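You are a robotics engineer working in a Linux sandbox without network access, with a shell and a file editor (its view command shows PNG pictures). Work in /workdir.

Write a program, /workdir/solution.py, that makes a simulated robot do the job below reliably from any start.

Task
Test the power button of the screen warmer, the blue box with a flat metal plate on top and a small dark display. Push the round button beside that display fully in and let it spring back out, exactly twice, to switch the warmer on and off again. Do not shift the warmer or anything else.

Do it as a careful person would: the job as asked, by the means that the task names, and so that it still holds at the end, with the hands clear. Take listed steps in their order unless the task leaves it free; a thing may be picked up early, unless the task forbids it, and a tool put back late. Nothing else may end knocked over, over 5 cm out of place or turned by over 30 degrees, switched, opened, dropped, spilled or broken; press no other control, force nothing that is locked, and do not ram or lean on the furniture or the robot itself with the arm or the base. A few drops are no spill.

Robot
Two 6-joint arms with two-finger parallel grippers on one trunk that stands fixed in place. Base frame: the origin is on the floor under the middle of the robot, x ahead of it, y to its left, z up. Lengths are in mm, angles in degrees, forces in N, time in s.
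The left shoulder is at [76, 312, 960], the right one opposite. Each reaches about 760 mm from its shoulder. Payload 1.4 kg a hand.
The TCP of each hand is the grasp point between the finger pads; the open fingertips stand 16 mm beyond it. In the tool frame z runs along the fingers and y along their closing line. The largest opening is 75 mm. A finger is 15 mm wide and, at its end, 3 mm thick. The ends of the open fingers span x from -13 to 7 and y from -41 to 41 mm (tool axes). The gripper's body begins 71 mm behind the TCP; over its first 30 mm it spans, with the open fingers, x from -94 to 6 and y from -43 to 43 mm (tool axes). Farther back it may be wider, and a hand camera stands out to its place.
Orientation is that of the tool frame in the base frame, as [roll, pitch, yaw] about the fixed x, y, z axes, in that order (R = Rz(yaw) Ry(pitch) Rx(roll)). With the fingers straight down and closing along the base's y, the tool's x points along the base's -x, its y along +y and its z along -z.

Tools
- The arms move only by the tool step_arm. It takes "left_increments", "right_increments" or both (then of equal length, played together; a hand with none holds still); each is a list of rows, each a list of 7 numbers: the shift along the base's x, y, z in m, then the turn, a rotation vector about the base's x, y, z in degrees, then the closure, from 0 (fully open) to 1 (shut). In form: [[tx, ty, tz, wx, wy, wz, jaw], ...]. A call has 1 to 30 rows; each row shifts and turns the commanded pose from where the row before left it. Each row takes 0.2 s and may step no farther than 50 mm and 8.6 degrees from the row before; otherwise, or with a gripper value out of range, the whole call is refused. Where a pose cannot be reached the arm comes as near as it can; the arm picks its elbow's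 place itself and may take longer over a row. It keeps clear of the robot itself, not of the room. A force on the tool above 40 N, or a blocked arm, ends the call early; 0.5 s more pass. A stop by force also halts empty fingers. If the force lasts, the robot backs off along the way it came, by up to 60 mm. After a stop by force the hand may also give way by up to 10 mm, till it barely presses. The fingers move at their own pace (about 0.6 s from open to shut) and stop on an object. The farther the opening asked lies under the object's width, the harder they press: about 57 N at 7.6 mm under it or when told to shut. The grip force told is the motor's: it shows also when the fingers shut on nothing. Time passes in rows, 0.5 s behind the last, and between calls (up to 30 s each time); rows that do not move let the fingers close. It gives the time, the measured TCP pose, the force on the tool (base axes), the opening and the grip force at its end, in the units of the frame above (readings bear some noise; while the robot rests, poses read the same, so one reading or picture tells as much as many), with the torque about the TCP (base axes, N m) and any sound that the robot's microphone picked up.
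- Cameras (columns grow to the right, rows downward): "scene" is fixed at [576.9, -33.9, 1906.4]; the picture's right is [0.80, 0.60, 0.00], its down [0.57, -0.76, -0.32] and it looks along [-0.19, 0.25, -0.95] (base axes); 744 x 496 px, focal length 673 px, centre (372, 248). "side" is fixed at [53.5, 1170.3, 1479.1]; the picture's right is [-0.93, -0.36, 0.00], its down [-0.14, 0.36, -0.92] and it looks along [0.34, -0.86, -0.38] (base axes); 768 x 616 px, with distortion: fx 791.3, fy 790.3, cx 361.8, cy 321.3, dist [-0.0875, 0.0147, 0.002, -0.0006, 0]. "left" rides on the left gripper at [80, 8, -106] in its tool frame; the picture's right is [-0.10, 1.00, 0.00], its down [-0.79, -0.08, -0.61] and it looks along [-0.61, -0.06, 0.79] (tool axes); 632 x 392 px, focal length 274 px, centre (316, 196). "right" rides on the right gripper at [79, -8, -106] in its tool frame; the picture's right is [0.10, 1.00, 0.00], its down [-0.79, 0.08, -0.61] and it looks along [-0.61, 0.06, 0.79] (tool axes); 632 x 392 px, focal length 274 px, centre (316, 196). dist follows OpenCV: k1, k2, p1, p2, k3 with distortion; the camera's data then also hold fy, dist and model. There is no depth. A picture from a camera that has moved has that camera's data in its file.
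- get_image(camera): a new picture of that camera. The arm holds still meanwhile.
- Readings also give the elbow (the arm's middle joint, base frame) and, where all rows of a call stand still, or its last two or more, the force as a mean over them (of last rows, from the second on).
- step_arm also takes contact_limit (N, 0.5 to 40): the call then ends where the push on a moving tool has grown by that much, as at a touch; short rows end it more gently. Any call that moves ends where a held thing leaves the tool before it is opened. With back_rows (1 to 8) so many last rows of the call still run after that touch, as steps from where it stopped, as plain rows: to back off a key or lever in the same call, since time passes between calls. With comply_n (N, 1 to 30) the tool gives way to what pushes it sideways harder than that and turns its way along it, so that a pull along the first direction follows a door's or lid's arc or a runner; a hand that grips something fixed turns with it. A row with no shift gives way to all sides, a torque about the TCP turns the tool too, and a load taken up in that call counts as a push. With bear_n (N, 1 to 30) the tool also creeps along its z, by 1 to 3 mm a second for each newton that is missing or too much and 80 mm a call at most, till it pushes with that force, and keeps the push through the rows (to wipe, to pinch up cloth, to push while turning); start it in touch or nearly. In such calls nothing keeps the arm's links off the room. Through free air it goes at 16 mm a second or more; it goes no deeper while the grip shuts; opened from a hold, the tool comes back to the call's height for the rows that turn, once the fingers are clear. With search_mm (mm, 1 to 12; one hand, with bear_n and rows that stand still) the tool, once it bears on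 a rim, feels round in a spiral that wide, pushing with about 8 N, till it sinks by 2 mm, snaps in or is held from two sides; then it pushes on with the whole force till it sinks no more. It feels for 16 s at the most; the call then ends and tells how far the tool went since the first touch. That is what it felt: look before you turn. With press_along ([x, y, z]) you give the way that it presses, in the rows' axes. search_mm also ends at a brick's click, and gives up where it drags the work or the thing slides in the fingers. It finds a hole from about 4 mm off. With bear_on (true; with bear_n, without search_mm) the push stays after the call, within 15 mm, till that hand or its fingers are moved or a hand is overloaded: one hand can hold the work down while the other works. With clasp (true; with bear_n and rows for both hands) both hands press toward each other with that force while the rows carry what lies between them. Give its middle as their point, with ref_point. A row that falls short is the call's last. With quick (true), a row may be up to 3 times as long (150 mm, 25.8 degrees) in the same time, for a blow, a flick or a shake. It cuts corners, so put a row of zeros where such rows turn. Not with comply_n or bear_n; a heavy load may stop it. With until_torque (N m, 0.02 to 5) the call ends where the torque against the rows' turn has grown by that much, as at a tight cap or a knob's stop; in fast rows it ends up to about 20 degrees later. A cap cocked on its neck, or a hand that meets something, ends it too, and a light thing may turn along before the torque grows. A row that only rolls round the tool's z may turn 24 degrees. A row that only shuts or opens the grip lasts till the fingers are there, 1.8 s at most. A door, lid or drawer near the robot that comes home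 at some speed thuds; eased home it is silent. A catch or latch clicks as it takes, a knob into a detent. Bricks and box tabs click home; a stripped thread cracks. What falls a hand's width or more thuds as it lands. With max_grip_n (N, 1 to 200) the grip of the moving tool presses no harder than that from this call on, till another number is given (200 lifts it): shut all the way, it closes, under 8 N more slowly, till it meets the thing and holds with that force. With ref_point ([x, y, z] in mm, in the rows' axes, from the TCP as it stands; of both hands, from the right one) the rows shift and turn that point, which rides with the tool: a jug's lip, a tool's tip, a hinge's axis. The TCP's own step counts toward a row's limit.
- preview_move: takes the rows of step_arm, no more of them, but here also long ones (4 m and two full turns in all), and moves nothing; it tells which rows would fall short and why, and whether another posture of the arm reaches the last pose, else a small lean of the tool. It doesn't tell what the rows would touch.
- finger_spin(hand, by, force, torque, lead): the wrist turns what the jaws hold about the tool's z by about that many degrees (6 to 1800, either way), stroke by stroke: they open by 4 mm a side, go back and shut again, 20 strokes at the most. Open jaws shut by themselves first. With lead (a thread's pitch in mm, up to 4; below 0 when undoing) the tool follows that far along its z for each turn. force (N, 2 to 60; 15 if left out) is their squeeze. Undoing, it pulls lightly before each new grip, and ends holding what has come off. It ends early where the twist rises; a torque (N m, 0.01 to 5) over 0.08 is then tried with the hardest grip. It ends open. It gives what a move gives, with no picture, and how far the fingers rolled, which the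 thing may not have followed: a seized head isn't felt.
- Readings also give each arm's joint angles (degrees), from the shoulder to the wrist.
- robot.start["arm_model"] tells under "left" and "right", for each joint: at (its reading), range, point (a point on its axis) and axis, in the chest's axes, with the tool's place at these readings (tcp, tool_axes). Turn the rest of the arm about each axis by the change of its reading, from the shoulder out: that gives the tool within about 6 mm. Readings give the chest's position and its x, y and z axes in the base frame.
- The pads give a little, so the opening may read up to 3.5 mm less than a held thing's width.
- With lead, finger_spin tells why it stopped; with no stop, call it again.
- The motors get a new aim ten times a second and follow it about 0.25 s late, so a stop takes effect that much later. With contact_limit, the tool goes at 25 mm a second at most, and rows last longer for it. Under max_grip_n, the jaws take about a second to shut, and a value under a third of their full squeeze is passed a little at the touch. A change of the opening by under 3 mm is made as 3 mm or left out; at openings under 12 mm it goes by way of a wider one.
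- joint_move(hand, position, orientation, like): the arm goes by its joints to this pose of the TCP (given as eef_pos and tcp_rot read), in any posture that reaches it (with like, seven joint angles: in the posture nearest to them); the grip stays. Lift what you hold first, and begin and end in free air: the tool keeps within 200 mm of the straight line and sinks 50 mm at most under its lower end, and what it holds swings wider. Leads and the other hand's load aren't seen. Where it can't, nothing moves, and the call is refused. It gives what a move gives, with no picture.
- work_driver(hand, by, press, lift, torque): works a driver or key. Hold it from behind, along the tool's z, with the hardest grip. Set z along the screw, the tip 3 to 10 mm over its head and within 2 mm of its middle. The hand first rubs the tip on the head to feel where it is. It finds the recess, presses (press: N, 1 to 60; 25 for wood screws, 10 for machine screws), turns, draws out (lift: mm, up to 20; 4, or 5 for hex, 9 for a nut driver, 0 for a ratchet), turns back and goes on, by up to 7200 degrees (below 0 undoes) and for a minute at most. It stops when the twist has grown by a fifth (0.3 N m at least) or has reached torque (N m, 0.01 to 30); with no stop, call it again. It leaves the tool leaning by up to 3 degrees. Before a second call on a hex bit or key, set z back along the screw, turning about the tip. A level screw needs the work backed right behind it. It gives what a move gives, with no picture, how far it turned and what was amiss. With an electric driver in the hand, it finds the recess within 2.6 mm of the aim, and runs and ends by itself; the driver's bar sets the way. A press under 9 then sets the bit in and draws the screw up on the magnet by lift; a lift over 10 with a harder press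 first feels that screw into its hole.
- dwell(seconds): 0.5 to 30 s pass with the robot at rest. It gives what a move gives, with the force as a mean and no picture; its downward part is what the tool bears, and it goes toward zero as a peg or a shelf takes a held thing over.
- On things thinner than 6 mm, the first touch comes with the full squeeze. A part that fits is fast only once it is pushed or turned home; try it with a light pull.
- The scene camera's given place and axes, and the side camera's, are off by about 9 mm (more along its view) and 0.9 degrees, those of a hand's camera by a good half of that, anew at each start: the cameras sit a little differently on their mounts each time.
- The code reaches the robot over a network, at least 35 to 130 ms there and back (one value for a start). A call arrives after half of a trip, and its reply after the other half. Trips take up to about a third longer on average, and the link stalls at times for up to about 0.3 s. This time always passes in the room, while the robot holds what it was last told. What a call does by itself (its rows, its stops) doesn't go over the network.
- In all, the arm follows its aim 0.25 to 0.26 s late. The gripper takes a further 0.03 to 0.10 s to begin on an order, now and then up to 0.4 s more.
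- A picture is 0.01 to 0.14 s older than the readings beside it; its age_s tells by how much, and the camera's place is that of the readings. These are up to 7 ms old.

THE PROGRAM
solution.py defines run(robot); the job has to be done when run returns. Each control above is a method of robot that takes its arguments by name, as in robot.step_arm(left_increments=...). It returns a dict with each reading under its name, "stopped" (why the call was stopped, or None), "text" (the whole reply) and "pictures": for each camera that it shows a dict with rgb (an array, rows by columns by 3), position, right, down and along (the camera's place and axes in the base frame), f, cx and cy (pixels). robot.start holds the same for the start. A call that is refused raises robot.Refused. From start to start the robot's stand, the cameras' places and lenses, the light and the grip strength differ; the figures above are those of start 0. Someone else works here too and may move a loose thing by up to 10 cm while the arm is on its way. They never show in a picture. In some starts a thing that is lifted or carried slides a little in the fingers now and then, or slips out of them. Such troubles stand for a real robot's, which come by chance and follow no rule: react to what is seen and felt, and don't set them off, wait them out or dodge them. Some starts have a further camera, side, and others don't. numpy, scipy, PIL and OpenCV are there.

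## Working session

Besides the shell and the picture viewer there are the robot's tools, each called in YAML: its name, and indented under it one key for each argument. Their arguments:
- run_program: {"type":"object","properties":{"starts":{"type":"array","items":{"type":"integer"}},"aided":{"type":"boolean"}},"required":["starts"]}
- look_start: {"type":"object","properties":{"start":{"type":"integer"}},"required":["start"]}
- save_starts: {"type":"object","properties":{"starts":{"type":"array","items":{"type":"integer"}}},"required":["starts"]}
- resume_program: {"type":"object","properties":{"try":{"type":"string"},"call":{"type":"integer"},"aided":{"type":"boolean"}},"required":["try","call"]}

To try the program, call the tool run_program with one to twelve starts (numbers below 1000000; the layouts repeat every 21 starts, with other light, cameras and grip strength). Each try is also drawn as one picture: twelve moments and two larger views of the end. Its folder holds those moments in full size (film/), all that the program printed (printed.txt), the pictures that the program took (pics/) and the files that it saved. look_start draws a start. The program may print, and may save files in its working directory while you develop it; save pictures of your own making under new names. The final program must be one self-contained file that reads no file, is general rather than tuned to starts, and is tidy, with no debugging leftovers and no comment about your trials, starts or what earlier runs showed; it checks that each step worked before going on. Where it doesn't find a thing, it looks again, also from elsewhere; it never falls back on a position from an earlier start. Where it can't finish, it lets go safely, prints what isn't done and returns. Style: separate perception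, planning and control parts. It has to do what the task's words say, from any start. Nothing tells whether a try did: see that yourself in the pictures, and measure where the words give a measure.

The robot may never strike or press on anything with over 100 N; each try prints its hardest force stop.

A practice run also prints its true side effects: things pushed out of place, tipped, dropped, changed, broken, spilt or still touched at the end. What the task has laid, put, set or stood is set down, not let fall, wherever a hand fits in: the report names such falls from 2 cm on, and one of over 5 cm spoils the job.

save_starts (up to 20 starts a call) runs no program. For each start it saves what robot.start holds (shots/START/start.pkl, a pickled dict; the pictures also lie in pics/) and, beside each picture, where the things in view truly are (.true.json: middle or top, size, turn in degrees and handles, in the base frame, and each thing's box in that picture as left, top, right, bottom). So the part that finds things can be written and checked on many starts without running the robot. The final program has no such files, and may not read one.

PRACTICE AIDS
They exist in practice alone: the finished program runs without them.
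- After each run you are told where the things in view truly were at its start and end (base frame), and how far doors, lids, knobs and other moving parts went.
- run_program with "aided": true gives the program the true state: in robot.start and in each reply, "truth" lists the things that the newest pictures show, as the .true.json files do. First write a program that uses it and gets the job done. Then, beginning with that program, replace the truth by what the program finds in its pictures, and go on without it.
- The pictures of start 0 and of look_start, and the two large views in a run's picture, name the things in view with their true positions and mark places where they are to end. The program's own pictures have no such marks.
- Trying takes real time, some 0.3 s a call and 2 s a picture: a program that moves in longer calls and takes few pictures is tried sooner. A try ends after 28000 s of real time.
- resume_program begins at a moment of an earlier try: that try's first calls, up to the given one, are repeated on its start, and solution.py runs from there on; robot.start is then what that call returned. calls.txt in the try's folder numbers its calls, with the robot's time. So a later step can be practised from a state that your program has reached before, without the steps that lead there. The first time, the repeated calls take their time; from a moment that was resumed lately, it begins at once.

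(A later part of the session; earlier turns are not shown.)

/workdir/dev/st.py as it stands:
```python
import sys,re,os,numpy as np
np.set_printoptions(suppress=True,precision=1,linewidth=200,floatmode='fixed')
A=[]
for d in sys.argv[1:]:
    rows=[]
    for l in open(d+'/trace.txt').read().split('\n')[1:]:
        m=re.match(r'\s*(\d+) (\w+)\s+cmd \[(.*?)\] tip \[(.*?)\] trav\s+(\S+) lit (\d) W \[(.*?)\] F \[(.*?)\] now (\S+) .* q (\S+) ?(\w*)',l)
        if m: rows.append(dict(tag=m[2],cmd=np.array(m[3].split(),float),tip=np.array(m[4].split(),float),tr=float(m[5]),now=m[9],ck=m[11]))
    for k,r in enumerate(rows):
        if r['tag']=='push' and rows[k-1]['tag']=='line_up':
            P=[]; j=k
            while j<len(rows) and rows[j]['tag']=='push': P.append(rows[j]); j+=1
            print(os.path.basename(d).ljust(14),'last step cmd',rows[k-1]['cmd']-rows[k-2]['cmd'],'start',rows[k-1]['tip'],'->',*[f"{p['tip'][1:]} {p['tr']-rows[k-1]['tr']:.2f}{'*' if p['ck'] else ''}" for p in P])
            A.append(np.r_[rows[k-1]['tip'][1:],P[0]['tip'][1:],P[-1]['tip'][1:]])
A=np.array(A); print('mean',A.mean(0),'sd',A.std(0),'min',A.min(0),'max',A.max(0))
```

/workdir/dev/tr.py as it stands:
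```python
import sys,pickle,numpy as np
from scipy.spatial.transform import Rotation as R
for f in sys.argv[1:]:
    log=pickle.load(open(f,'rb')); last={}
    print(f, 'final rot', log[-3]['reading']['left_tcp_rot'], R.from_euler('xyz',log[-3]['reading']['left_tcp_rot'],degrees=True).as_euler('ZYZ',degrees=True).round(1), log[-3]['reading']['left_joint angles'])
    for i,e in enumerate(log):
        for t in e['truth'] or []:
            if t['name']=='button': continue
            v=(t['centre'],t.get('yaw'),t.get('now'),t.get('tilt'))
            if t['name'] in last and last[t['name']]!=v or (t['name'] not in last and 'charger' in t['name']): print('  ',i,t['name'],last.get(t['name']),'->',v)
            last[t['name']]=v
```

run_program:
  starts: [1635,3847,423,4953,31,3]
  aided: true

```text
start 1635: the program ran to its end; ended at 58 s after 63 calls; force stops 0; side effects: none; picture: runs/015_start1635/film.png
truly, at the start (base frame, mm): button middle [670.0, 32.0, 928.0], slid to -0.0 (shut 0.0, open 2.0); times key middle [409.0, -121.0, 915.0], slid to -0.0 (shut 0.0, open 2.0); minus key middle [385.0, -121.0, 915.0], slid to -0.0 (shut 0.0, open 2.0); red lead plug middle [352.0, 369.0, 904.0], turned -125.0 degrees; divide key middle [433.0, -121.0, 915.0], slid to -0.0 (shut 0.0, open 2.0); plus key middle [361.0, -121.0, 915.0], slid to -0.0 (shut 0.0, open 2.0); phone battery middle [415.0, 438.0, 902.0], turned -102.0 degrees; 6 key middle [409.0, -97.0, 915.0], slid to -0.0 (shut 0.0, open 2.0); 3 key middle [385.0, -97.0, 915.0], slid to -0.0 (shut 0.0, open 2.0); 9 key middle [433.0, -97.0, 915.0], slid to -0.0 (shut 0.0, open 2.0); pot lid middle [425.0, 355.0, 961.0], turned -90.0 degrees; equals key middle [361.0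, -97.0, 915.0], slid to -0.0 (shut 0.0, open 2.0); calculator middle [415.0, -85.0, 907.0], turned -90.0 degrees; yellow pot middle [425.0, 355.0, 931.0], turned -90.0 degrees; 5 key middle [409.0, -73.0, 915.0], slid to -0.0 (shut 0.0, open 2.0); 2 key middle [385.0, -73.0, 915.0], slid to -0.0 (shut 0.0, open 2.0)
truly, at the end (base frame, mm): button middle [670.0, 32.0, 928.0], slid to -0.0 (shut 0.0, open 2.0); charger pins middle [570.0, 90.0, 922.0], slid to -0.0 (shut 0.0, open 3.0); battery charger middle [530.0, 80.0, 913.0], turned -90.0 degrees; times key middle [409.0, -121.0, 915.0], slid to -0.0 (shut 0.0, open 2.0); minus key middle [385.0, -121.0, 915.0], slid to -0.0 (shut 0.0, open 2.0); divide key middle [433.0, -121.0, 915.0], slid to -0.0 (shut 0.0, open 2.0); plus key middle [361.0, -121.0, 915.0], slid to -0.0 (shut 0.0, open 2.0); cracked screen middle [400.0, 150.0, 902.0], turned -10.0 degrees; 6 key middle [409.0, -97.0, 915.0], slid to -0.0 (shut 0.0, open 2.0); 3 key middle [385.0, -97.0, 915.0], slid to -0.0 (shut 0.0, open 2.0); 9 key middle [433.0, -97.0, 915.0], slid to -0.0 (shut 0.0, open 2.0); equals key middle [361.0, -97.0, 915.0], slid to -0.0 (shut 0.0, open 2.0); calculator middle [415.0, -85.0, 907.0], turned -90.0 degrees; battery charger cord middle [582.0, -58.0, 906.0]; flex cable tail middle [387.0, 191.0, 906.0], turned to 13.7 degrees (shut 0.0, open 150.0); 7 key middle [433.0, -49.0, 915.0], slid to -0.0 (shut 0.0, open 2.0)
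truly, parts that move: button slides from 0 (shut) to 2 (open) mm: -0 at the start, -0 to 1 on the way, -0 at the end; times key slides from 0 (shut) to 2 (open) mm: -0 at the start, -0 to -0 on the way, -0 at the end; minus key slides from 0 (shut) to 2 (open) mm: -0 at the start, -0 to -0 on the way, -0 at the end; divide key slides from 0 (shut) to 2 (open) mm: -0 at the start, -0 to -0 on the way, -0 at the end; plus key slides from 0 (shut) to 2 (open) mm: -0 at the start, -0 to -0 on the way, -0 at the end; 6 key slides from 0 (shut) to 2 (open) mm: -0 at the start, -0 to -0 on the way, -0 at the end; 3 key slides from 0 (shut) to 2 (open) mm: -0 at the start, -0 to -0 on the way, -0 at the end; 9 key slides from 0 (shut) to 2 (open) mm: -0 at the start, -0 to -0 on the way, -0 at the end
Done: the warmer was switched on and off again.

start 3847: the program ran to its end; ended at 55 s after 65 calls; force stops 0; side effects: none; picture: runs/015_start3847/film.png
truly, at the start (base frame, mm): button middle [670.0, -18.0, 928.0], slid to -0.0 (shut 0.0, open 2.0); red lead plug middle [352.0, 319.0, 904.0], turned -125.0 degrees; tweezer arm middle [413.0, 526.0, 904.0], turned to -0.0 degrees (shut 0.0, open 4.0); curved tweezers middle [419.0, 530.0, 905.0], turned 88.0 degrees; phone battery middle [415.0, 388.0, 902.0], turned -102.0 degrees; minus key middle [385.0, -171.0, 915.0], slid to -0.0 (shut 0.0, open 2.0); plus key middle [361.0, -171.0, 915.0], slid to -0.0 (shut 0.0, open 2.0); times key middle [409.0, -171.0, 915.0], slid to -0.0 (shut 0.0, open 2.0); divide key middle [433.0, -171.0, 915.0], slid to -0.0 (shut 0.0, open 2.0); pot lid middle [425.0, 305.0, 961.0], turned -90.0 degrees; phone screen middle [353.0, 639.0, 902.0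], turned -150.0 degrees; flex cable tail middle [389.0, 616.0, 906.0], turned to 13.7 degrees (shut 0.0, open 150.0); 3 key middle [385.0, -147.0, 915.0], slid to -0.0 (shut 0.0, open 2.0); equals key middle [361.0, -147.0, 915.0], slid to -0.0 (shut 0.0, open 2.0); 6 key middle [409.0, -147.0, 915.0], slid to -0.0 (shut 0.0, open 2.0); yellow pot middle [425.0, 305.0, 931.0], turned -90.0 degrees
truly, at the end (base frame, mm): button middle [670.0, -18.0, 928.0], slid to -0.0 (shut 0.0, open 2.0); charger pins middle [570.0, 40.0, 922.0], slid to -0.0 (shut 0.0, open 3.0); battery charger middle [530.0, 30.0, 913.0], turned -90.0 degrees; cracked screen middle [400.0, 100.0, 902.0], turned -10.0 degrees; battery charger cord middle [582.0, -108.0, 906.0]; 7 key middle [433.0, -99.0, 915.0], slid to -0.0 (shut 0.0, open 2.0); minus key middle [385.0, -171.0, 915.0], slid to -0.0 (shut 0.0, open 2.0); flex cable tail middle [387.0, 141.0, 906.0], turned to 13.7 degrees (shut 0.0, open 150.0); plus key middle [361.0, -171.0, 915.0], slid to -0.0 (shut 0.0, open 2.0); screen warmer middle [740.0, 50.0, 932.0], turned -90.0 degrees; times key middle [409.0, -171.0, 915.0], slid to -0.0 (shut 0.0, open 2.0); divide key middle [433.0, -171.0, 915.0], slid to -0.0 (shut 0.0, open 2.0); needle file middle [632.0, 221.0, 904.0], turned -90.0 degrees; 4 key middle [409.0, -99.0, 915.0], slid to -0.0 (shut 0.0, open 2.0); 8 key middle [433.0, -123.0, 915.0], slid to -0.0 (shut 0.0, open 2.0); spare battery middle [420.0, 200.0, 902.0], turned -82.0 degrees
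truly, parts that move: button slides from 0 (shut) to 2 (open) mm: -0 at the start, -0 to 1 on the way, -0 at the end; tweezer arm turns from 0 (shut) to 4 (open) degrees: -0 at the start, -0 to -0 on the way, -0 at the end; minus key slides from 0 (shut) to 2 (open) mm: -0 at the start, -0 to -0 on the way, -0 at the end; plus key slides from 0 (shut) to 2 (open) mm: -0 at the start, -0 to -0 on the way, -0 at the end; times key slides from 0 (shut) to 2 (open) mm: -0 at the start, -0 to -0 on the way, -0 at the end; divide key slides from 0 (shut) to 2 (open) mm: -0 at the start, -0 to -0 on the way, -0 at the end; flex cable tail turns from 0 (shut) to 150 (open) degrees: 13.7 at the start, 13.7 to 13.7 on the way, 13.7 at the end; 3 key slides from 0 (shut) to 2 (open) mm: -0 at the start, -0 to -0 on the way, -0 at the end
Done: the warmer was switched on and off again.

start 423: the program ran to its end; ended at 52 s after 60 calls; force stops 0; side effects: none; picture: runs/015_start423/film.png
truly, at the start (base frame, mm): button middle [670.0, 82.0, 928.0], slid to -0.0 (shut 0.0, open 2.0); red lead plug middle [352.0, 419.0, 904.0], turned -125.0 degrees; pot lid middle [425.0, 405.0, 961.0], turned -90.0 degrees; phone battery middle [415.0, 488.0, 902.0], turned -102.0 degrees; yellow pot middle [425.0, 405.0, 931.0], turned -90.0 degrees; times key middle [409.0, -71.0, 915.0], slid to -0.0 (shut 0.0, open 2.0); minus key middle [385.0, -71.0, 915.0], slid to -0.0 (shut 0.0, open 2.0); divide key middle [433.0, -71.0, 915.0], slid to -0.0 (shut 0.0, open 2.0); plus key middle [361.0, -71.0, 915.0], slid to -0.0 (shut 0.0, open 2.0); 6 key middle [409.0, -47.0, 915.0], slid to -0.0 (shut 0.0, open 2.0); 3 key middle [385.0, -47.0, 915.0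], slid to -0.0 (shut 0.0, open 2.0); 9 key middle [433.0, -47.0, 915.0], slid to -0.0 (shut 0.0, open 2.0); equals key middle [361.0, -47.0, 915.0], slid to -0.0 (shut 0.0, open 2.0); calculator middle [415.0, -35.0, 907.0], turned -90.0 degrees; tweezer arm middle [413.0, 626.0, 904.0], turned to -0.0 degrees (shut 0.0, open 4.0); curved tweezers middle [419.0, 630.0, 905.0], turned 88.0 degrees
truly, at the end (base frame, mm): button middle [670.0, 82.0, 928.0], slid to -0.0 (shut 0.0, open 2.0); charger pins middle [570.0, 140.0, 922.0], slid to -0.0 (shut 0.0, open 3.0); battery charger middle [530.0, 130.0, 913.0], turned -90.0 degrees; cracked screen middle [400.0, 200.0, 902.0], turned -10.0 degrees; battery charger cord middle [582.0, -8.0, 906.0]; times key middle [409.0, -71.0, 915.0], slid to -0.0 (shut 0.0, open 2.0); minus key middle [385.0, -71.0, 915.0], slid to -0.0 (shut 0.0, open 2.0); divide key middle [433.0, -71.0, 915.0], slid to -0.0 (shut 0.0, open 2.0); plus key middle [361.0, -71.0, 915.0], slid to -0.0 (shut 0.0, open 2.0); screen warmer middle [740.0, 150.0, 932.0], turned -90.0 degrees; needle file middle [632.0, 321.0, 904.0], turned -90.0 degrees; 7 key middle [433.0, 1.0, 915.0], slid to -0.0 (shut 0.0, open 2.0); flex cable tail middle [387.0, 241.0, 906.0], turned to 13.7 degrees (shut 0.0, open 150.0); solder pick middle [633.0, 331.0, 904.0], turned -90.0 degrees; spare battery middle [420.0, 300.0, 902.0], turned -82.0 degrees; 4 key middle [409.0, 1.0, 915.0], slid to -0.0 (shut 0.0, open 2.0)
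truly, parts that move: button slides from 0 (shut) to 2 (open) mm: -0 at the start, -0 to 1 on the way, -0 at the end; times key slides from 0 (shut) to 2 (open) mm: -0 at the start, -0 to -0 on the way, -0 at the end; minus key slides from 0 (shut) to 2 (open) mm: -0 at the start, -0 to -0 on the way, -0 at the end; divide key slides from 0 (shut) to 2 (open) mm: -0 at the start, -0 to -0 on the way, -0 at the end; plus key slides from 0 (shut) to 2 (open) mm: -0 at the start, -0 to -0 on the way, -0 at the end; 6 key slides from 0 (shut) to 2 (open) mm: -0 at the start, -0 to -0 on the way, -0 at the end; 3 key slides from 0 (shut) to 2 (open) mm: -0 at the start, -0 to -0 on the way, -0 at the end; 9 key slides from 0 (shut) to 2 (open) mm: -0 at the start, -0 to -0 on the way, -0 at the end
Done: the warmer was switched on and off again.

start 4953: the program ran to its end; ended at 57 s after 65 calls; force stops 0; side effects: none; picture: runs/015_start4953/film.png
truly, at the start (base frame, mm): button middle [670.0, 32.0, 928.0], slid to -0.0 (shut 0.0, open 2.0); times key middle [409.0, -121.0, 915.0], slid to -0.0 (shut 0.0, open 2.0); minus key middle [385.0, -121.0, 915.0], slid to -0.0 (shut 0.0, open 2.0); divide key middle [433.0, -121.0, 915.0], slid to -0.0 (shut 0.0, open 2.0); red lead plug middle [352.0, 369.0, 904.0], turned -125.0 degrees; plus key middle [361.0, -121.0, 915.0], slid to -0.0 (shut 0.0, open 2.0); 6 key middle [409.0, -97.0, 915.0], slid to -0.0 (shut 0.0, open 2.0); 3 key middle [385.0, -97.0, 915.0], slid to -0.0 (shut 0.0, open 2.0); phone battery middle [415.0, 438.0, 902.0], turned -102.0 degrees; 9 key middle [433.0, -97.0, 915.0], slid to -0.0 (shut 0.0, open 2.0); equals key middle [361.0, -97.0, 915.0], slid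 to -0.0 (shut 0.0, open 2.0); pot lid middle [425.0, 355.0, 961.0], turned -90.0 degrees; calculator middle [415.0, -85.0, 907.0], turned -90.0 degrees; yellow pot middle [425.0, 355.0, 931.0], turned -90.0 degrees; 5 key middle [409.0, -73.0, 915.0], slid to -0.0 (shut 0.0, open 2.0); 2 key middle [385.0, -73.0, 915.0], slid to -0.0 (shut 0.0, open 2.0)
truly, at the end (base frame, mm): button middle [670.0, 32.0, 928.0], slid to -0.0 (shut 0.0, open 2.0); charger pins middle [570.0, 90.0, 922.0], slid to -0.0 (shut 0.0, open 3.0); battery charger middle [530.0, 80.0, 913.0], turned -90.0 degrees; times key middle [409.0, -121.0, 915.0], slid to -0.0 (shut 0.0, open 2.0); minus key middle [385.0, -121.0, 915.0], slid to -0.0 (shut 0.0, open 2.0); divide key middle [433.0, -121.0, 915.0], slid to -0.0 (shut 0.0, open 2.0); plus key middle [361.0, -121.0, 915.0], slid to -0.0 (shut 0.0, open 2.0); cracked screen middle [400.0, 150.0, 902.0], turned -10.0 degrees; 6 key middle [409.0, -97.0, 915.0], slid to -0.0 (shut 0.0, open 2.0); 3 key middle [385.0, -97.0, 915.0], slid to -0.0 (shut 0.0, open 2.0); 9 key middle [433.0, -97.0, 915.0], slid to -0.0 (shut 0.0, open 2.0); equals key middle [361.0, -97.0, 915.0], slid to -0.0 (shut 0.0, open 2.0); calculator middle [415.0, -85.0, 907.0], turned -90.0 degrees; battery charger cord middle [582.0, -58.0, 906.0]; flex cable tail middle [387.0, 191.0, 906.0], turned to 13.7 degrees (shut 0.0, open 150.0); 7 key middle [433.0, -49.0, 915.0], slid to -0.0 (shut 0.0, open 2.0)
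truly, parts that move: button slides from 0 (shut) to 2 (open) mm: -0 at the start, -0 to 1 on the way, -0 at the end; times key slides from 0 (shut) to 2 (open) mm: -0 at the start, -0 to -0 on the way, -0 at the end; minus key slides from 0 (shut) to 2 (open) mm: -0 at the start, -0 to -0 on the way, -0 at the end; divide key slides from 0 (shut) to 2 (open) mm: -0 at the start, -0 to -0 on the way, -0 at the end; plus key slides from 0 (shut) to 2 (open) mm: -0 at the start, -0 to -0 on the way, -0 at the end; 6 key slides from 0 (shut) to 2 (open) mm: -0 at the start, -0 to -0 on the way, -0 at the end; 3 key slides from 0 (shut) to 2 (open) mm: -0 at the start, -0 to -0 on the way, -0 at the end; 9 key slides from 0 (shut) to 2 (open) mm: -0 at the start, -0 to -0 on the way, -0 at the end
Done: the warmer was switched on and off again.

start 31: the program ran to its end; ended at 55 s after 61 calls; force stops 0; side effects: none; picture: runs/015_start31/film.png
truly, at the start (base frame, mm): button middle [670.0, -18.0, 928.0], slid to -0.0 (shut 0.0, open 2.0); tweezer arm middle [413.0, 526.0, 904.0], turned to -0.0 degrees (shut 0.0, open 4.0); red lead plug middle [352.0, 319.0, 904.0], turned -125.0 degrees; curved tweezers middle [419.0, 530.0, 905.0], turned 88.0 degrees; phone battery middle [415.0, 388.0, 902.0], turned -102.0 degrees; minus key middle [385.0, -171.0, 915.0], slid to -0.0 (shut 0.0, open 2.0); plus key middle [361.0, -171.0, 915.0], slid to -0.0 (shut 0.0, open 2.0); times key middle [409.0, -171.0, 915.0], slid to -0.0 (shut 0.0, open 2.0); divide key middle [433.0, -171.0, 915.0], slid to -0.0 (shut 0.0, open 2.0); phone screen middle [353.0, 639.0, 902.0], turned -150.0 degrees; flex cable tail middle [389.0, 616.0, 906.0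], turned to 13.7 degrees (shut 0.0, open 150.0); pot lid middle [425.0, 305.0, 961.0], turned -90.0 degrees; 3 key middle [385.0, -147.0, 915.0], slid to -0.0 (shut 0.0, open 2.0); equals key middle [361.0, -147.0, 915.0], slid to -0.0 (shut 0.0, open 2.0); 6 key middle [409.0, -147.0, 915.0], slid to -0.0 (shut 0.0, open 2.0); 9 key middle [433.0, -147.0, 915.0], slid to -0.0 (shut 0.0, open 2.0)
truly, at the end (base frame, mm): button middle [670.0, -18.0, 928.0], slid to -0.0 (shut 0.0, open 2.0); charger pins middle [570.0, 40.0, 922.0], slid to -0.0 (shut 0.0, open 3.0); battery charger middle [530.0, 30.0, 913.0], turned -90.0 degrees; cracked screen middle [400.0, 100.0, 902.0], turned -10.0 degrees; battery charger cord middle [582.0, -108.0, 906.0]; 7 key middle [433.0, -99.0, 915.0], slid to -0.0 (shut 0.0, open 2.0); screen warmer middle [740.0, 50.0, 932.0], turned -90.0 degrees; minus key middle [385.0, -171.0, 915.0], slid to -0.0 (shut 0.0, open 2.0); plus key middle [361.0, -171.0, 915.0], slid to -0.0 (shut 0.0, open 2.0); needle file middle [632.0, 221.0, 904.0], turned -90.0 degrees; times key middle [409.0, -171.0, 915.0], slid to -0.0 (shut 0.0, open 2.0); divide key middle [433.0, -171.0, 915.0], slid to -0.0 (shut 0.0, open 2.0); 4 key middle [409.0, -99.0, 915.0], slid to -0.0 (shut 0.0, open 2.0); spare battery middle [420.0, 200.0, 902.0], turned -82.0 degrees; solder pick middle [633.0, 231.0, 904.0], turned -90.0 degrees; 8 key middle [433.0, -123.0, 915.0], slid to -0.0 (shut 0.0, open 2.0)
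truly, parts that move: button slides from 0 (shut) to 2 (open) mm: -0 at the start, -0 to 1 on the way, -0 at the end; tweezer arm turns from 0 (shut) to 4 (open) degrees: -0 at the start, -0 to -0 on the way, -0 at the end; minus key slides from 0 (shut) to 2 (open) mm: -0 at the start, -0 to -0 on the way, -0 at the end; plus key slides from 0 (shut) to 2 (open) mm: -0 at the start, -0 to -0 on the way, -0 at the end; times key slides from 0 (shut) to 2 (open) mm: -0 at the start, -0 to -0 on the way, -0 at the end; divide key slides from 0 (shut) to 2 (open) mm: -0 at the start, -0 to -0 on the way, -0 at the end; flex cable tail turns from 0 (shut) to 150 (open) degrees: 13.7 at the start, 13.7 to 13.7 on the way, 13.7 at the end; 3 key slides from 0 (shut) to 2 (open) mm: -0 at the start, -0 to -0 on the way, -0 at the end
Done: the warmer was switched on and off again.

start 3: the program ran to its end; ended at 54 s after 60 calls; force stops 0; side effects: none; picture: runs/015_start3/film.png
truly, at the start (base frame, mm): button middle [670.0, 82.0, 928.0], slid to -0.0 (shut 0.0, open 2.0); red lead plug middle [352.0, 419.0, 904.0], turned -125.0 degrees; pot lid middle [425.0, 405.0, 961.0], turned -90.0 degrees; phone battery middle [415.0, 488.0, 902.0], turned -102.0 degrees; yellow pot middle [425.0, 405.0, 931.0], turned -90.0 degrees; times key middle [409.0, -71.0, 915.0], slid to -0.0 (shut 0.0, open 2.0); minus key middle [385.0, -71.0, 915.0], slid to -0.0 (shut 0.0, open 2.0); divide key middle [433.0, -71.0, 915.0], slid to -0.0 (shut 0.0, open 2.0); plus key middle [361.0, -71.0, 915.0], slid to -0.0 (shut 0.0, open 2.0); 6 key middle [409.0, -47.0, 915.0], slid to -0.0 (shut 0.0, open 2.0); 3 key middle [385.0, -47.0, 915.0], slid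 to -0.0 (shut 0.0, open 2.0); 9 key middle [433.0, -47.0, 915.0], slid to -0.0 (shut 0.0, open 2.0); equals key middle [361.0, -47.0, 915.0], slid to -0.0 (shut 0.0, open 2.0); calculator middle [415.0, -35.0, 907.0], turned -90.0 degrees; tweezer arm middle [413.0, 626.0, 904.0], turned to -0.0 degrees (shut 0.0, open 4.0); curved tweezers middle [419.0, 630.0, 905.0], turned 88.0 degrees
truly, at the end (base frame, mm): button middle [670.0, 82.0, 928.0], slid to -0.0 (shut 0.0, open 2.0); charger pins middle [570.0, 140.0, 922.0], slid to -0.0 (shut 0.0, open 3.0); battery charger middle [530.0, 130.0, 913.0], turned -90.0 degrees; cracked screen middle [400.0, 200.0, 902.0], turned -10.0 degrees; battery charger cord middle [582.0, -8.0, 906.0]; times key middle [409.0, -71.0, 915.0], slid to -0.0 (shut 0.0, open 2.0); minus key middle [385.0, -71.0, 915.0], slid to -0.0 (shut 0.0, open 2.0); divide key middle [433.0, -71.0, 915.0], slid to -0.0 (shut 0.0, open 2.0); plus key middle [361.0, -71.0, 915.0], slid to -0.0 (shut 0.0, open 2.0); screen warmer middle [740.0, 150.0, 932.0], turned -90.0 degrees; 7 key middle [433.0, 1.0, 915.0], slid to -0.0 (shut 0.0, open 2.0); needle file middle [632.0, 321.0, 904.0], turned -90.0 degrees; 4 key middle [409.0, 1.0, 915.0], slid to -0.0 (shut 0.0, open 2.0); solder pick middle [633.0, 331.0, 904.0], turned -90.0 degrees; spare battery middle [420.0, 300.0, 902.0], turned -82.0 degrees; 8 key middle [433.0, -23.0, 915.0], slid to -0.0 (shut 0.0, open 2.0)
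truly, parts that move: button slides from 0 (shut) to 2 (open) mm: -0 at the start, -0 to 1 on the way, -0 at the end; times key slides from 0 (shut) to 2 (open) mm: -0 at the start, -0 to -0 on the way, -0 at the end; minus key slides from 0 (shut) to 2 (open) mm: -0 at the start, -0 to -0 on the way, -0 at the end; divide key slides from 0 (shut) to 2 (open) mm: -0 at the start, -0 to -0 on the way, -0 at the end; plus key slides from 0 (shut) to 2 (open) mm: -0 at the start, -0 to -0 on the way, -0 at the end; 6 key slides from 0 (shut) to 2 (open) mm: -0 at the start, -0 to -0 on the way, -0 at the end; 3 key slides from 0 (shut) to 2 (open) mm: -0 at the start, -0 to -0 on the way, -0 at the end; 9 key slides from 0 (shut) to 2 (open) mm: -0 at the start, -0 to -0 on the way, -0 at the end
Done: the warmer was switched on and off again.
```

```bash
cd /workdir && python dev/st.py runs/015_start* | cut -c1-14,45-; python dev/glide.py 'runs/015_*'; python dev/summ.py runs/015_start* | cut -d'|' -f2-; for f in runs/015_*/log.pkl; do python dev/tr.py $f | grep -v 'None ->' | grep -v 'final rot'; done; cp dev/main.py solution.py; python -c "import solution"
```

```text
015_start1635 ] start [-5.2 -0.2 -0.2] -> [1.6 3.8] 0.57* [1.6 1.3] 0.96 [1.5 1.7] 0.97
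015_start1635 tart [-6.5 -0.6 -0.3] -> [3.3 3.9] 0.64* [2.9 1.4] 0.98 [2.1 3.0] 0.97
015_start3    tart [-6.2  0.5  0.5] -> [ 0.3 -1.0] 1.00* [ 0.3 -1.1] 1.05
015_start3    ] start [-6.1 -0.1  3.1] -> [-1.3 -0.5] 1.04* [-1.3 -0.4] 1.05
015_start31   tart [-7.4  0.1  0.2] -> [-1.3 -0.3] 1.00* [-0.0  0.0] 0.97
015_start31   ] start [-6.6  0.2 -0.0] -> [-1.2  0.9] 0.94* [-0.4  0.0] 0.94
015_start3847 ] start [-6.4 -0.3  0.9] -> [-1.7  2.0] 0.80* [-0.9  0.6] 0.85
015_start3847 ] start [-7.0  0.8  1.7] -> [-1.5  1.5] 0.86* [-1.2  0.4] 0.79 [-1.6  0.0] 0.85
015_start423  ] start [-6.7 -0.1  0.7] -> [ 0.2 -0.9] 1.01* [ 0.0 -2.7] 1.19 [ 0.7 -1.6] 1.05
015_start423  ] start [-7.5 -0.7  0.7] -> [-0.9  1.3] 0.86* [-0.8  1.4] 1.08 [-0.4  1.7] 0.93
015_start4953 ] start [-6.4  0.1  0.5] -> [1.2 0.5] 1.07* [1.1 0.6] 1.10
015_start4953 ] start [-6.2  0.0  1.9] -> [2.3 4.3] 0.96* [ 1.7 -0.2] 1.03
mean [-0.0  0. 0.9 1.6 1.8 1.2 1.2] min [-0.7 -0.3 -1.7 -1.0 -1.6 -1.6] max [0.8 3.1 3.3 4.3 2.1 3.0]
glides 12 not pushed 0 steps 72 sideways-only 0 lengths [0 0 0 0 0 0 2 8 2]
lowest z [-0.40 -0.30 -0.30 -0.20 -0.10] deepest x [-6.40 -6.20 -6.20 -6.10 -5.20]
-60 -28 5 cmd [ 9.98 -8.72 -8.04] res mean [ 0.34  0.36 -0.60] sd [0.81 0.94 1.09] corr prev [-0.87  0.11 -0.27]
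-28 -19 12 cmd [ 7.07 -2.80 -5.61] res mean [-0.19 -1.49  0.84] sd [1.35 0.71 1.75] corr prev [-0.10  0.11 -0.36]
-19 -13 17 cmd [ 4.22  1.48 -2.70] res mean [-0.92 -2.41  0.40] sd [0.92 1.31 1.32] corr prev [-0.38 -0.34 -0.87]
-13 -10 13 cmd [ 2.78  2.49 -0.64] res mean [-0.43 -1.13  0.24] sd [0.97 1.45 1.00] corr prev [-0.30  0.17  0.13]
-10 0 13 cmd [ 1.88  1.08 -0.41] res mean [-0.05 -0.17 -0.21] sd [0.84 0.46 0.65] corr prev [-0.21 -0.21  0.09]
 [0.6* 1.0 1.0] tr 0.97 x -2.3 lead 10.1 off 6.4 dW 1.8 rel -0.08 | [0.7* 1.0 1.0] tr 0.97 x -2.2 lead 10.1 off 7.1 dW 1.7 rel -0.04
 [1.0* 1.0] tr 1.05 x -2.4 lead 8.6 off 1.4 dW -0.2 rel -0.13 | [1.0* 1.0] tr 1.05 x -2.6 lead 8.8 off 2.4 dW 0.1 rel -0.14
 [1.0* 1.0] tr 0.97 x -2.1 lead 8.4 off 2.5 dW 0.3 rel -0.04 | [1.0* 1.0] tr 0.94 x -2.1 lead 8.3 off 3.5 dW 0.3 rel -0.12
 [1.0* 1.0] tr 0.85 x -2.0 lead 8.1 off 4.7 dW 0.6 rel -0.25 | [1.0* 1.0 1.0] tr 0.85 x -1.9 lead 10.4 off 4.2 dW 0.6 rel -0.20
 [1.0* 1.0 1.0] tr 1.05 x -2.0 lead 10.5 off 1.5 dW 0.2 rel -0.22 | [1.0* 1.0 1.0] tr 0.93 x -2.4 lead 11.1 off 4.1 dW 1.2 rel -0.11
 [1.0* 1.0] tr 1.10 x -2.1 lead 7.4 off 3.2 dW 0.9 rel -0.11 | [1.0* 1.0] tr 1.03 x -2.2 lead 7.8 off 7.1 dW 1.2 rel -0.13
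```

run_program:
  starts: [1050,2227,3404,4581,5758,16935,28112,39289,140466,251643,362820,973997]

```text
start 1050: the program ran to its end; ended at 51 s after 60 calls; force stops 0; side effects: none; picture: runs/016_start1050/film.png
truly, at the start (base frame, mm): button middle [670.0, 82.0, 928.0], slid to -0.0 (shut 0.0, open 2.0); red lead plug middle [352.0, 419.0, 904.0], turned -125.0 degrees; pot lid middle [425.0, 405.0, 961.0], turned -90.0 degrees; phone battery middle [415.0, 488.0, 902.0], turned -102.0 degrees; times key middle [409.0, -71.0, 915.0], slid to -0.0 (shut 0.0, open 2.0); yellow pot middle [425.0, 405.0, 931.0], turned -90.0 degrees; minus key middle [385.0, -71.0, 915.0], slid to -0.0 (shut 0.0, open 2.0); divide key middle [433.0, -71.0, 915.0], slid to -0.0 (shut 0.0, open 2.0); plus key middle [361.0, -71.0, 915.0], slid to -0.0 (shut 0.0, open 2.0); 6 key middle [409.0, -47.0, 915.0], slid to -0.0 (shut 0.0, open 2.0); 3 key middle [385.0, -47.0, 915.0], slid to -0.0 (shut 0.0, open 2.0); 9 key middle [433.0, -47.0, 915.0], slid to -0.0 (shut 0.0, open 2.0); equals key middle [361.0, -47.0, 915.0], slid to -0.0 (shut 0.0, open 2.0); calculator middle [415.0, -35.0, 907.0], turned -90.0 degrees; tweezer arm middle [413.0, 626.0, 904.0], turned to -0.0 degrees (shut 0.0, open 4.0); curved tweezers middle [419.0, 630.0, 905.0], turned 88.0 degrees
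truly, at the end (base frame, mm): button middle [670.0, 82.0, 928.0], slid to -0.0 (shut 0.0, open 2.0); charger pins middle [570.0, 140.0, 922.0], slid to -0.0 (shut 0.0, open 3.0); battery charger middle [530.0, 130.0, 913.0], turned -90.0 degrees; battery charger cord middle [582.0, -8.0, 906.0]; screen warmer middle [740.0, 150.0, 932.0], turned -90.0 degrees; times key middle [409.0, -71.0, 915.0], slid to -0.0 (shut 0.0, open 2.0); minus key middle [385.0, -71.0, 915.0], slid to -0.0 (shut 0.0, open 2.0); cracked screen middle [400.0, 200.0, 902.0], turned -10.0 degrees; divide key middle [433.0, -71.0, 915.0], slid to -0.0 (shut 0.0, open 2.0); plus key middle [361.0, -71.0, 915.0], slid to -0.0 (shut 0.0, open 2.0); needle file middle [632.0, 321.0, 904.0], turned -90.0 degrees; 7 key middle [433.0, 1.0, 915.0], slid to -0.0 (shut 0.0, open 2.0); flex cable tail middle [387.0, 241.0, 906.0], turned to 13.7 degrees (shut 0.0, open 150.0); solder pick middle [633.0, 331.0, 904.0], turned -90.0 degrees; 6 key middle [409.0, -47.0, 915.0], slid to -0.0 (shut 0.0, open 2.0); 3 key middle [385.0, -47.0, 915.0], slid to -0.0 (shut 0.0, open 2.0)
truly, parts that move: button slides from 0 (shut) to 2 (open) mm: -0 at the start, -0 to 1 on the way, -0 at the end; times key slides from 0 (shut) to 2 (open) mm: -0 at the start, -0 to -0 on the way, -0 at the end; minus key slides from 0 (shut) to 2 (open) mm: -0 at the start, -0 to -0 on the way, -0 at the end; divide key slides from 0 (shut) to 2 (open) mm: -0 at the start, -0 to -0 on the way, -0 at the end; plus key slides from 0 (shut) to 2 (open) mm: -0 at the start, -0 to -0 on the way, -0 at the end; 6 key slides from 0 (shut) to 2 (open) mm: -0 at the start, -0 to -0 on the way, -0 at the end; 3 key slides from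 0 (shut) to 2 (open) mm: -0 at the start, -0 to -0 on the way, -0 at the end; 9 key slides from 0 (shut) to 2 (open) mm: -0 at the start, -0 to -0 on the way, -0 at the end
Done: the warmer was switched on and off again.

start 2227: the program ran to its end; ended at 52 s after 62 calls; force stops 0; side effects: none; picture: runs/016_start2227/film.png
truly, at the start (base frame, mm): button middle [670.0, -18.0, 928.0], slid to -0.0 (shut 0.0, open 2.0); tweezer arm middle [413.0, 526.0, 904.0], turned to -0.0 degrees (shut 0.0, open 4.0); curved tweezers middle [419.0, 530.0, 905.0], turned 88.0 degrees; red lead plug middle [352.0, 319.0, 904.0], turned -125.0 degrees; phone battery middle [415.0, 388.0, 902.0], turned -102.0 degrees; minus key middle [385.0, -171.0, 915.0], slid to -0.0 (shut 0.0, open 2.0); plus key middle [361.0, -171.0, 915.0], slid to -0.0 (shut 0.0, open 2.0); times key middle [409.0, -171.0, 915.0], slid to -0.0 (shut 0.0, open 2.0); divide key middle [433.0, -171.0, 915.0], slid to -0.0 (shut 0.0, open 2.0); phone screen middle [353.0, 639.0, 902.0], turned -150.0 degrees; pot lid middle [425.0, 305.0, 961.0], turned -90.0 degrees; 3 key middle [385.0, -147.0, 915.0], slid to -0.0 (shut 0.0, open 2.0); equals key middle [361.0, -147.0, 915.0], slid to -0.0 (shut 0.0, open 2.0); 6 key middle [409.0, -147.0, 915.0], slid to -0.0 (shut 0.0, open 2.0); 9 key middle [433.0, -147.0, 915.0], slid to -0.0 (shut 0.0, open 2.0); yellow pot middle [425.0, 305.0, 931.0], turned -90.0 degrees
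truly, at the end (base frame, mm): button middle [670.0, -18.0, 928.0], slid to -0.0 (shut 0.0, open 2.0); charger pins middle [570.0, 40.0, 922.0], slid to -0.0 (shut 0.0, open 3.0); battery charger middle [530.0, 30.0, 913.0], turned -90.0 degrees; cracked screen middle [400.0, 100.0, 902.0], turned -10.0 degrees; battery charger cord middle [582.0, -108.0, 906.0]; screen warmer middle [740.0, 50.0, 932.0], turned -90.0 degrees; minus key middle [385.0, -171.0, 915.0], slid to -0.0 (shut 0.0, open 2.0); flex cable tail middle [387.0, 141.0, 906.0], turned to 13.7 degrees (shut 0.0, open 150.0); plus key middle [361.0, -171.0, 915.0], slid to -0.0 (shut 0.0, open 2.0); needle file middle [632.0, 221.0, 904.0], turned -90.0 degrees; 7 key middle [433.0, -99.0, 915.0], slid to -0.0 (shut 0.0, open 2.0); times key middle [409.0, -171.0, 915.0], slid to -0.0 (shut 0.0, open 2.0); divide key middle [433.0, -171.0, 915.0], slid to -0.0 (shut 0.0, open 2.0); solder pick middle [633.0, 231.0, 904.0], turned -90.0 degrees; spare battery middle [420.0, 200.0, 902.0], turned -82.0 degrees; 4 key middle [409.0, -99.0, 915.0], slid to -0.0 (shut 0.0, open 2.0)
truly, parts that move: button slides from 0 (shut) to 2 (open) mm: -0 at the start, -0 to 1 on the way, -0 at the end; tweezer arm turns from 0 (shut) to 4 (open) degrees: -0 at the start, -0 to -0 on the way, -0 at the end; minus key slides from 0 (shut) to 2 (open) mm: -0 at the start, -0 to -0 on the way, -0 at the end; plus key slides from 0 (shut) to 2 (open) mm: -0 at the start, -0 to -0 on the way, -0 at the end; times key slides from 0 (shut) to 2 (open) mm: -0 at the start, -0 to -0 on the way, -0 at the end; divide key slides from 0 (shut) to 2 (open) mm: -0 at the start, -0 to -0 on the way, -0 at the end; 3 key slides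 from 0 (shut) to 2 (open) mm: -0 at the start, -0 to -0 on the way, -0 at the end; equals key slides from 0 (shut) to 2 (open) mm: -0 at the start, -0 to -0 on the way, -0 at the end
Done: the warmer was switched on and off again.

start 3404: the program ran to its end; ended at 55 s after 58 calls; force stops 0; side effects: none; picture: runs/016_start3404/film.png
truly, at the start (base frame, mm): button middle [670.0, 32.0, 928.0], slid to -0.0 (shut 0.0, open 2.0); times key middle [409.0, -121.0, 915.0], slid to -0.0 (shut 0.0, open 2.0); minus key middle [385.0, -121.0, 915.0], slid to -0.0 (shut 0.0, open 2.0); divide key middle [433.0, -121.0, 915.0], slid to -0.0 (shut 0.0, open 2.0); plus key middle [361.0, -121.0, 915.0], slid to -0.0 (shut 0.0, open 2.0); red lead plug middle [352.0, 369.0, 904.0], turned -125.0 degrees; 6 key middle [409.0, -97.0, 915.0], slid to -0.0 (shut 0.0, open 2.0); 3 key middle [385.0, -97.0, 915.0], slid to -0.0 (shut 0.0, open 2.0); 9 key middle [433.0, -97.0, 915.0], slid to -0.0 (shut 0.0, open 2.0); equals key middle [361.0, -97.0, 915.0], slid to -0.0 (shut 0.0, open 2.0); calculator middle [415.0, -85.0, 907.0], turned -90.0 degrees; phone battery middle [415.0, 438.0, 902.0], turned -102.0 degrees; 5 key middle [409.0, -73.0, 915.0], slid to -0.0 (shut 0.0, open 2.0); 2 key middle [385.0, -73.0, 915.0], slid to -0.0 (shut 0.0, open 2.0); pot lid middle [425.0, 355.0, 961.0], turned -90.0 degrees; 8 key middle [433.0, -73.0, 915.0], slid to -0.0 (shut 0.0, open 2.0)
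truly, at the end (base frame, mm): button middle [670.0, 32.0, 928.0], slid to -0.0 (shut 0.0, open 2.0); charger pins middle [570.0, 90.0, 922.0], slid to -0.0 (shut 0.0, open 3.0); battery charger middle [530.0, 80.0, 913.0], turned -90.0 degrees; times key middle [409.0, -121.0, 915.0], slid to -0.0 (shut 0.0, open 2.0); minus key middle [385.0, -121.0, 915.0], slid to -0.0 (shut 0.0, open 2.0); divide key middle [433.0, -121.0, 915.0], slid to -0.0 (shut 0.0, open 2.0); plus key middle [361.0, -121.0, 915.0], slid to -0.0 (shut 0.0, open 2.0); 6 key middle [409.0, -97.0, 915.0], slid to -0.0 (shut 0.0, open 2.0); 3 key middle [385.0, -97.0, 915.0], slid to -0.0 (shut 0.0, open 2.0); 9 key middle [433.0, -97.0, 915.0], slid to -0.0 (shut 0.0, open 2.0); equals key middle [361.0, -97.0, 915.0], slid to -0.0 (shut 0.0, open 2.0); calculator middle [415.0, -85.0, 907.0], turned -90.0 degrees; battery charger cord middle [582.0, -58.0, 906.0]; cracked screen middle [400.0, 150.0, 902.0], turned -10.0 degrees; 5 key middle [409.0, -73.0, 915.0], slid to -0.0 (shut 0.0, open 2.0); 2 key middle [385.0, -73.0, 915.0], slid to -0.0 (shut 0.0, open 2.0)
truly, parts that move: button slides from 0 (shut) to 2 (open) mm: -0 at the start, -0 to 1 on the way, -0 at the end; times key slides from 0 (shut) to 2 (open) mm: -0 at the start, -0 to -0 on the way, -0 at the end; minus key slides from 0 (shut) to 2 (open) mm: -0 at the start, -0 to -0 on the way, -0 at the end; divide key slides from 0 (shut) to 2 (open) mm: -0 at the start, -0 to -0 on the way, -0 at the end; plus key slides from 0 (shut) to 2 (open) mm: -0 at the start, -0 to -0 on the way, -0 at the end; 6 key slides from 0 (shut) to 2 (open) mm: -0 at the start, -0 to -0 on the way, -0 at the end; 3 key slides from 0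 (shut) to 2 (open) mm: -0 at the start, -0 to -0 on the way, -0 at the end; 9 key slides from 0 (shut) to 2 (open) mm: -0 at the start, -0 to -0 on the way, -0 at the end
Done: the warmer was switched on and off again.

start 4581: the program ran to its end; ended at 67 s after 68 calls; force stops 0; side effects: none; picture: runs/016_start4581/film.png
truly, at the start (base frame, mm): button middle [670.0, 82.0, 928.0], slid to -0.0 (shut 0.0, open 2.0); red lead plug middle [352.0, 419.0, 904.0], turned -125.0 degrees; pot lid middle [425.0, 405.0, 961.0], turned -90.0 degrees; phone battery middle [415.0, 488.0, 902.0], turned -102.0 degrees; yellow pot middle [425.0, 405.0, 931.0], turned -90.0 degrees; times key middle [409.0, -71.0, 915.0], slid to -0.0 (shut 0.0, open 2.0); minus key middle [385.0, -71.0, 915.0], slid to -0.0 (shut 0.0, open 2.0); divide key middle [433.0, -71.0, 915.0], slid to -0.0 (shut 0.0, open 2.0); plus key middle [361.0, -71.0, 915.0], slid to -0.0 (shut 0.0, open 2.0); 6 key middle [409.0, -47.0, 915.0], slid to -0.0 (shut 0.0, open 2.0); 3 key middle [385.0, -47.0, 915.0], slid to -0.0 (shut 0.0, open 2.0); 9 key middle [433.0, -47.0, 915.0], slid to -0.0 (shut 0.0, open 2.0); equals key middle [361.0, -47.0, 915.0], slid to -0.0 (shut 0.0, open 2.0); calculator middle [415.0, -35.0, 907.0], turned -90.0 degrees; tweezer arm middle [413.0, 626.0, 904.0], turned to -0.0 degrees (shut 0.0, open 4.0); curved tweezers middle [419.0, 630.0, 905.0], turned 88.0 degrees
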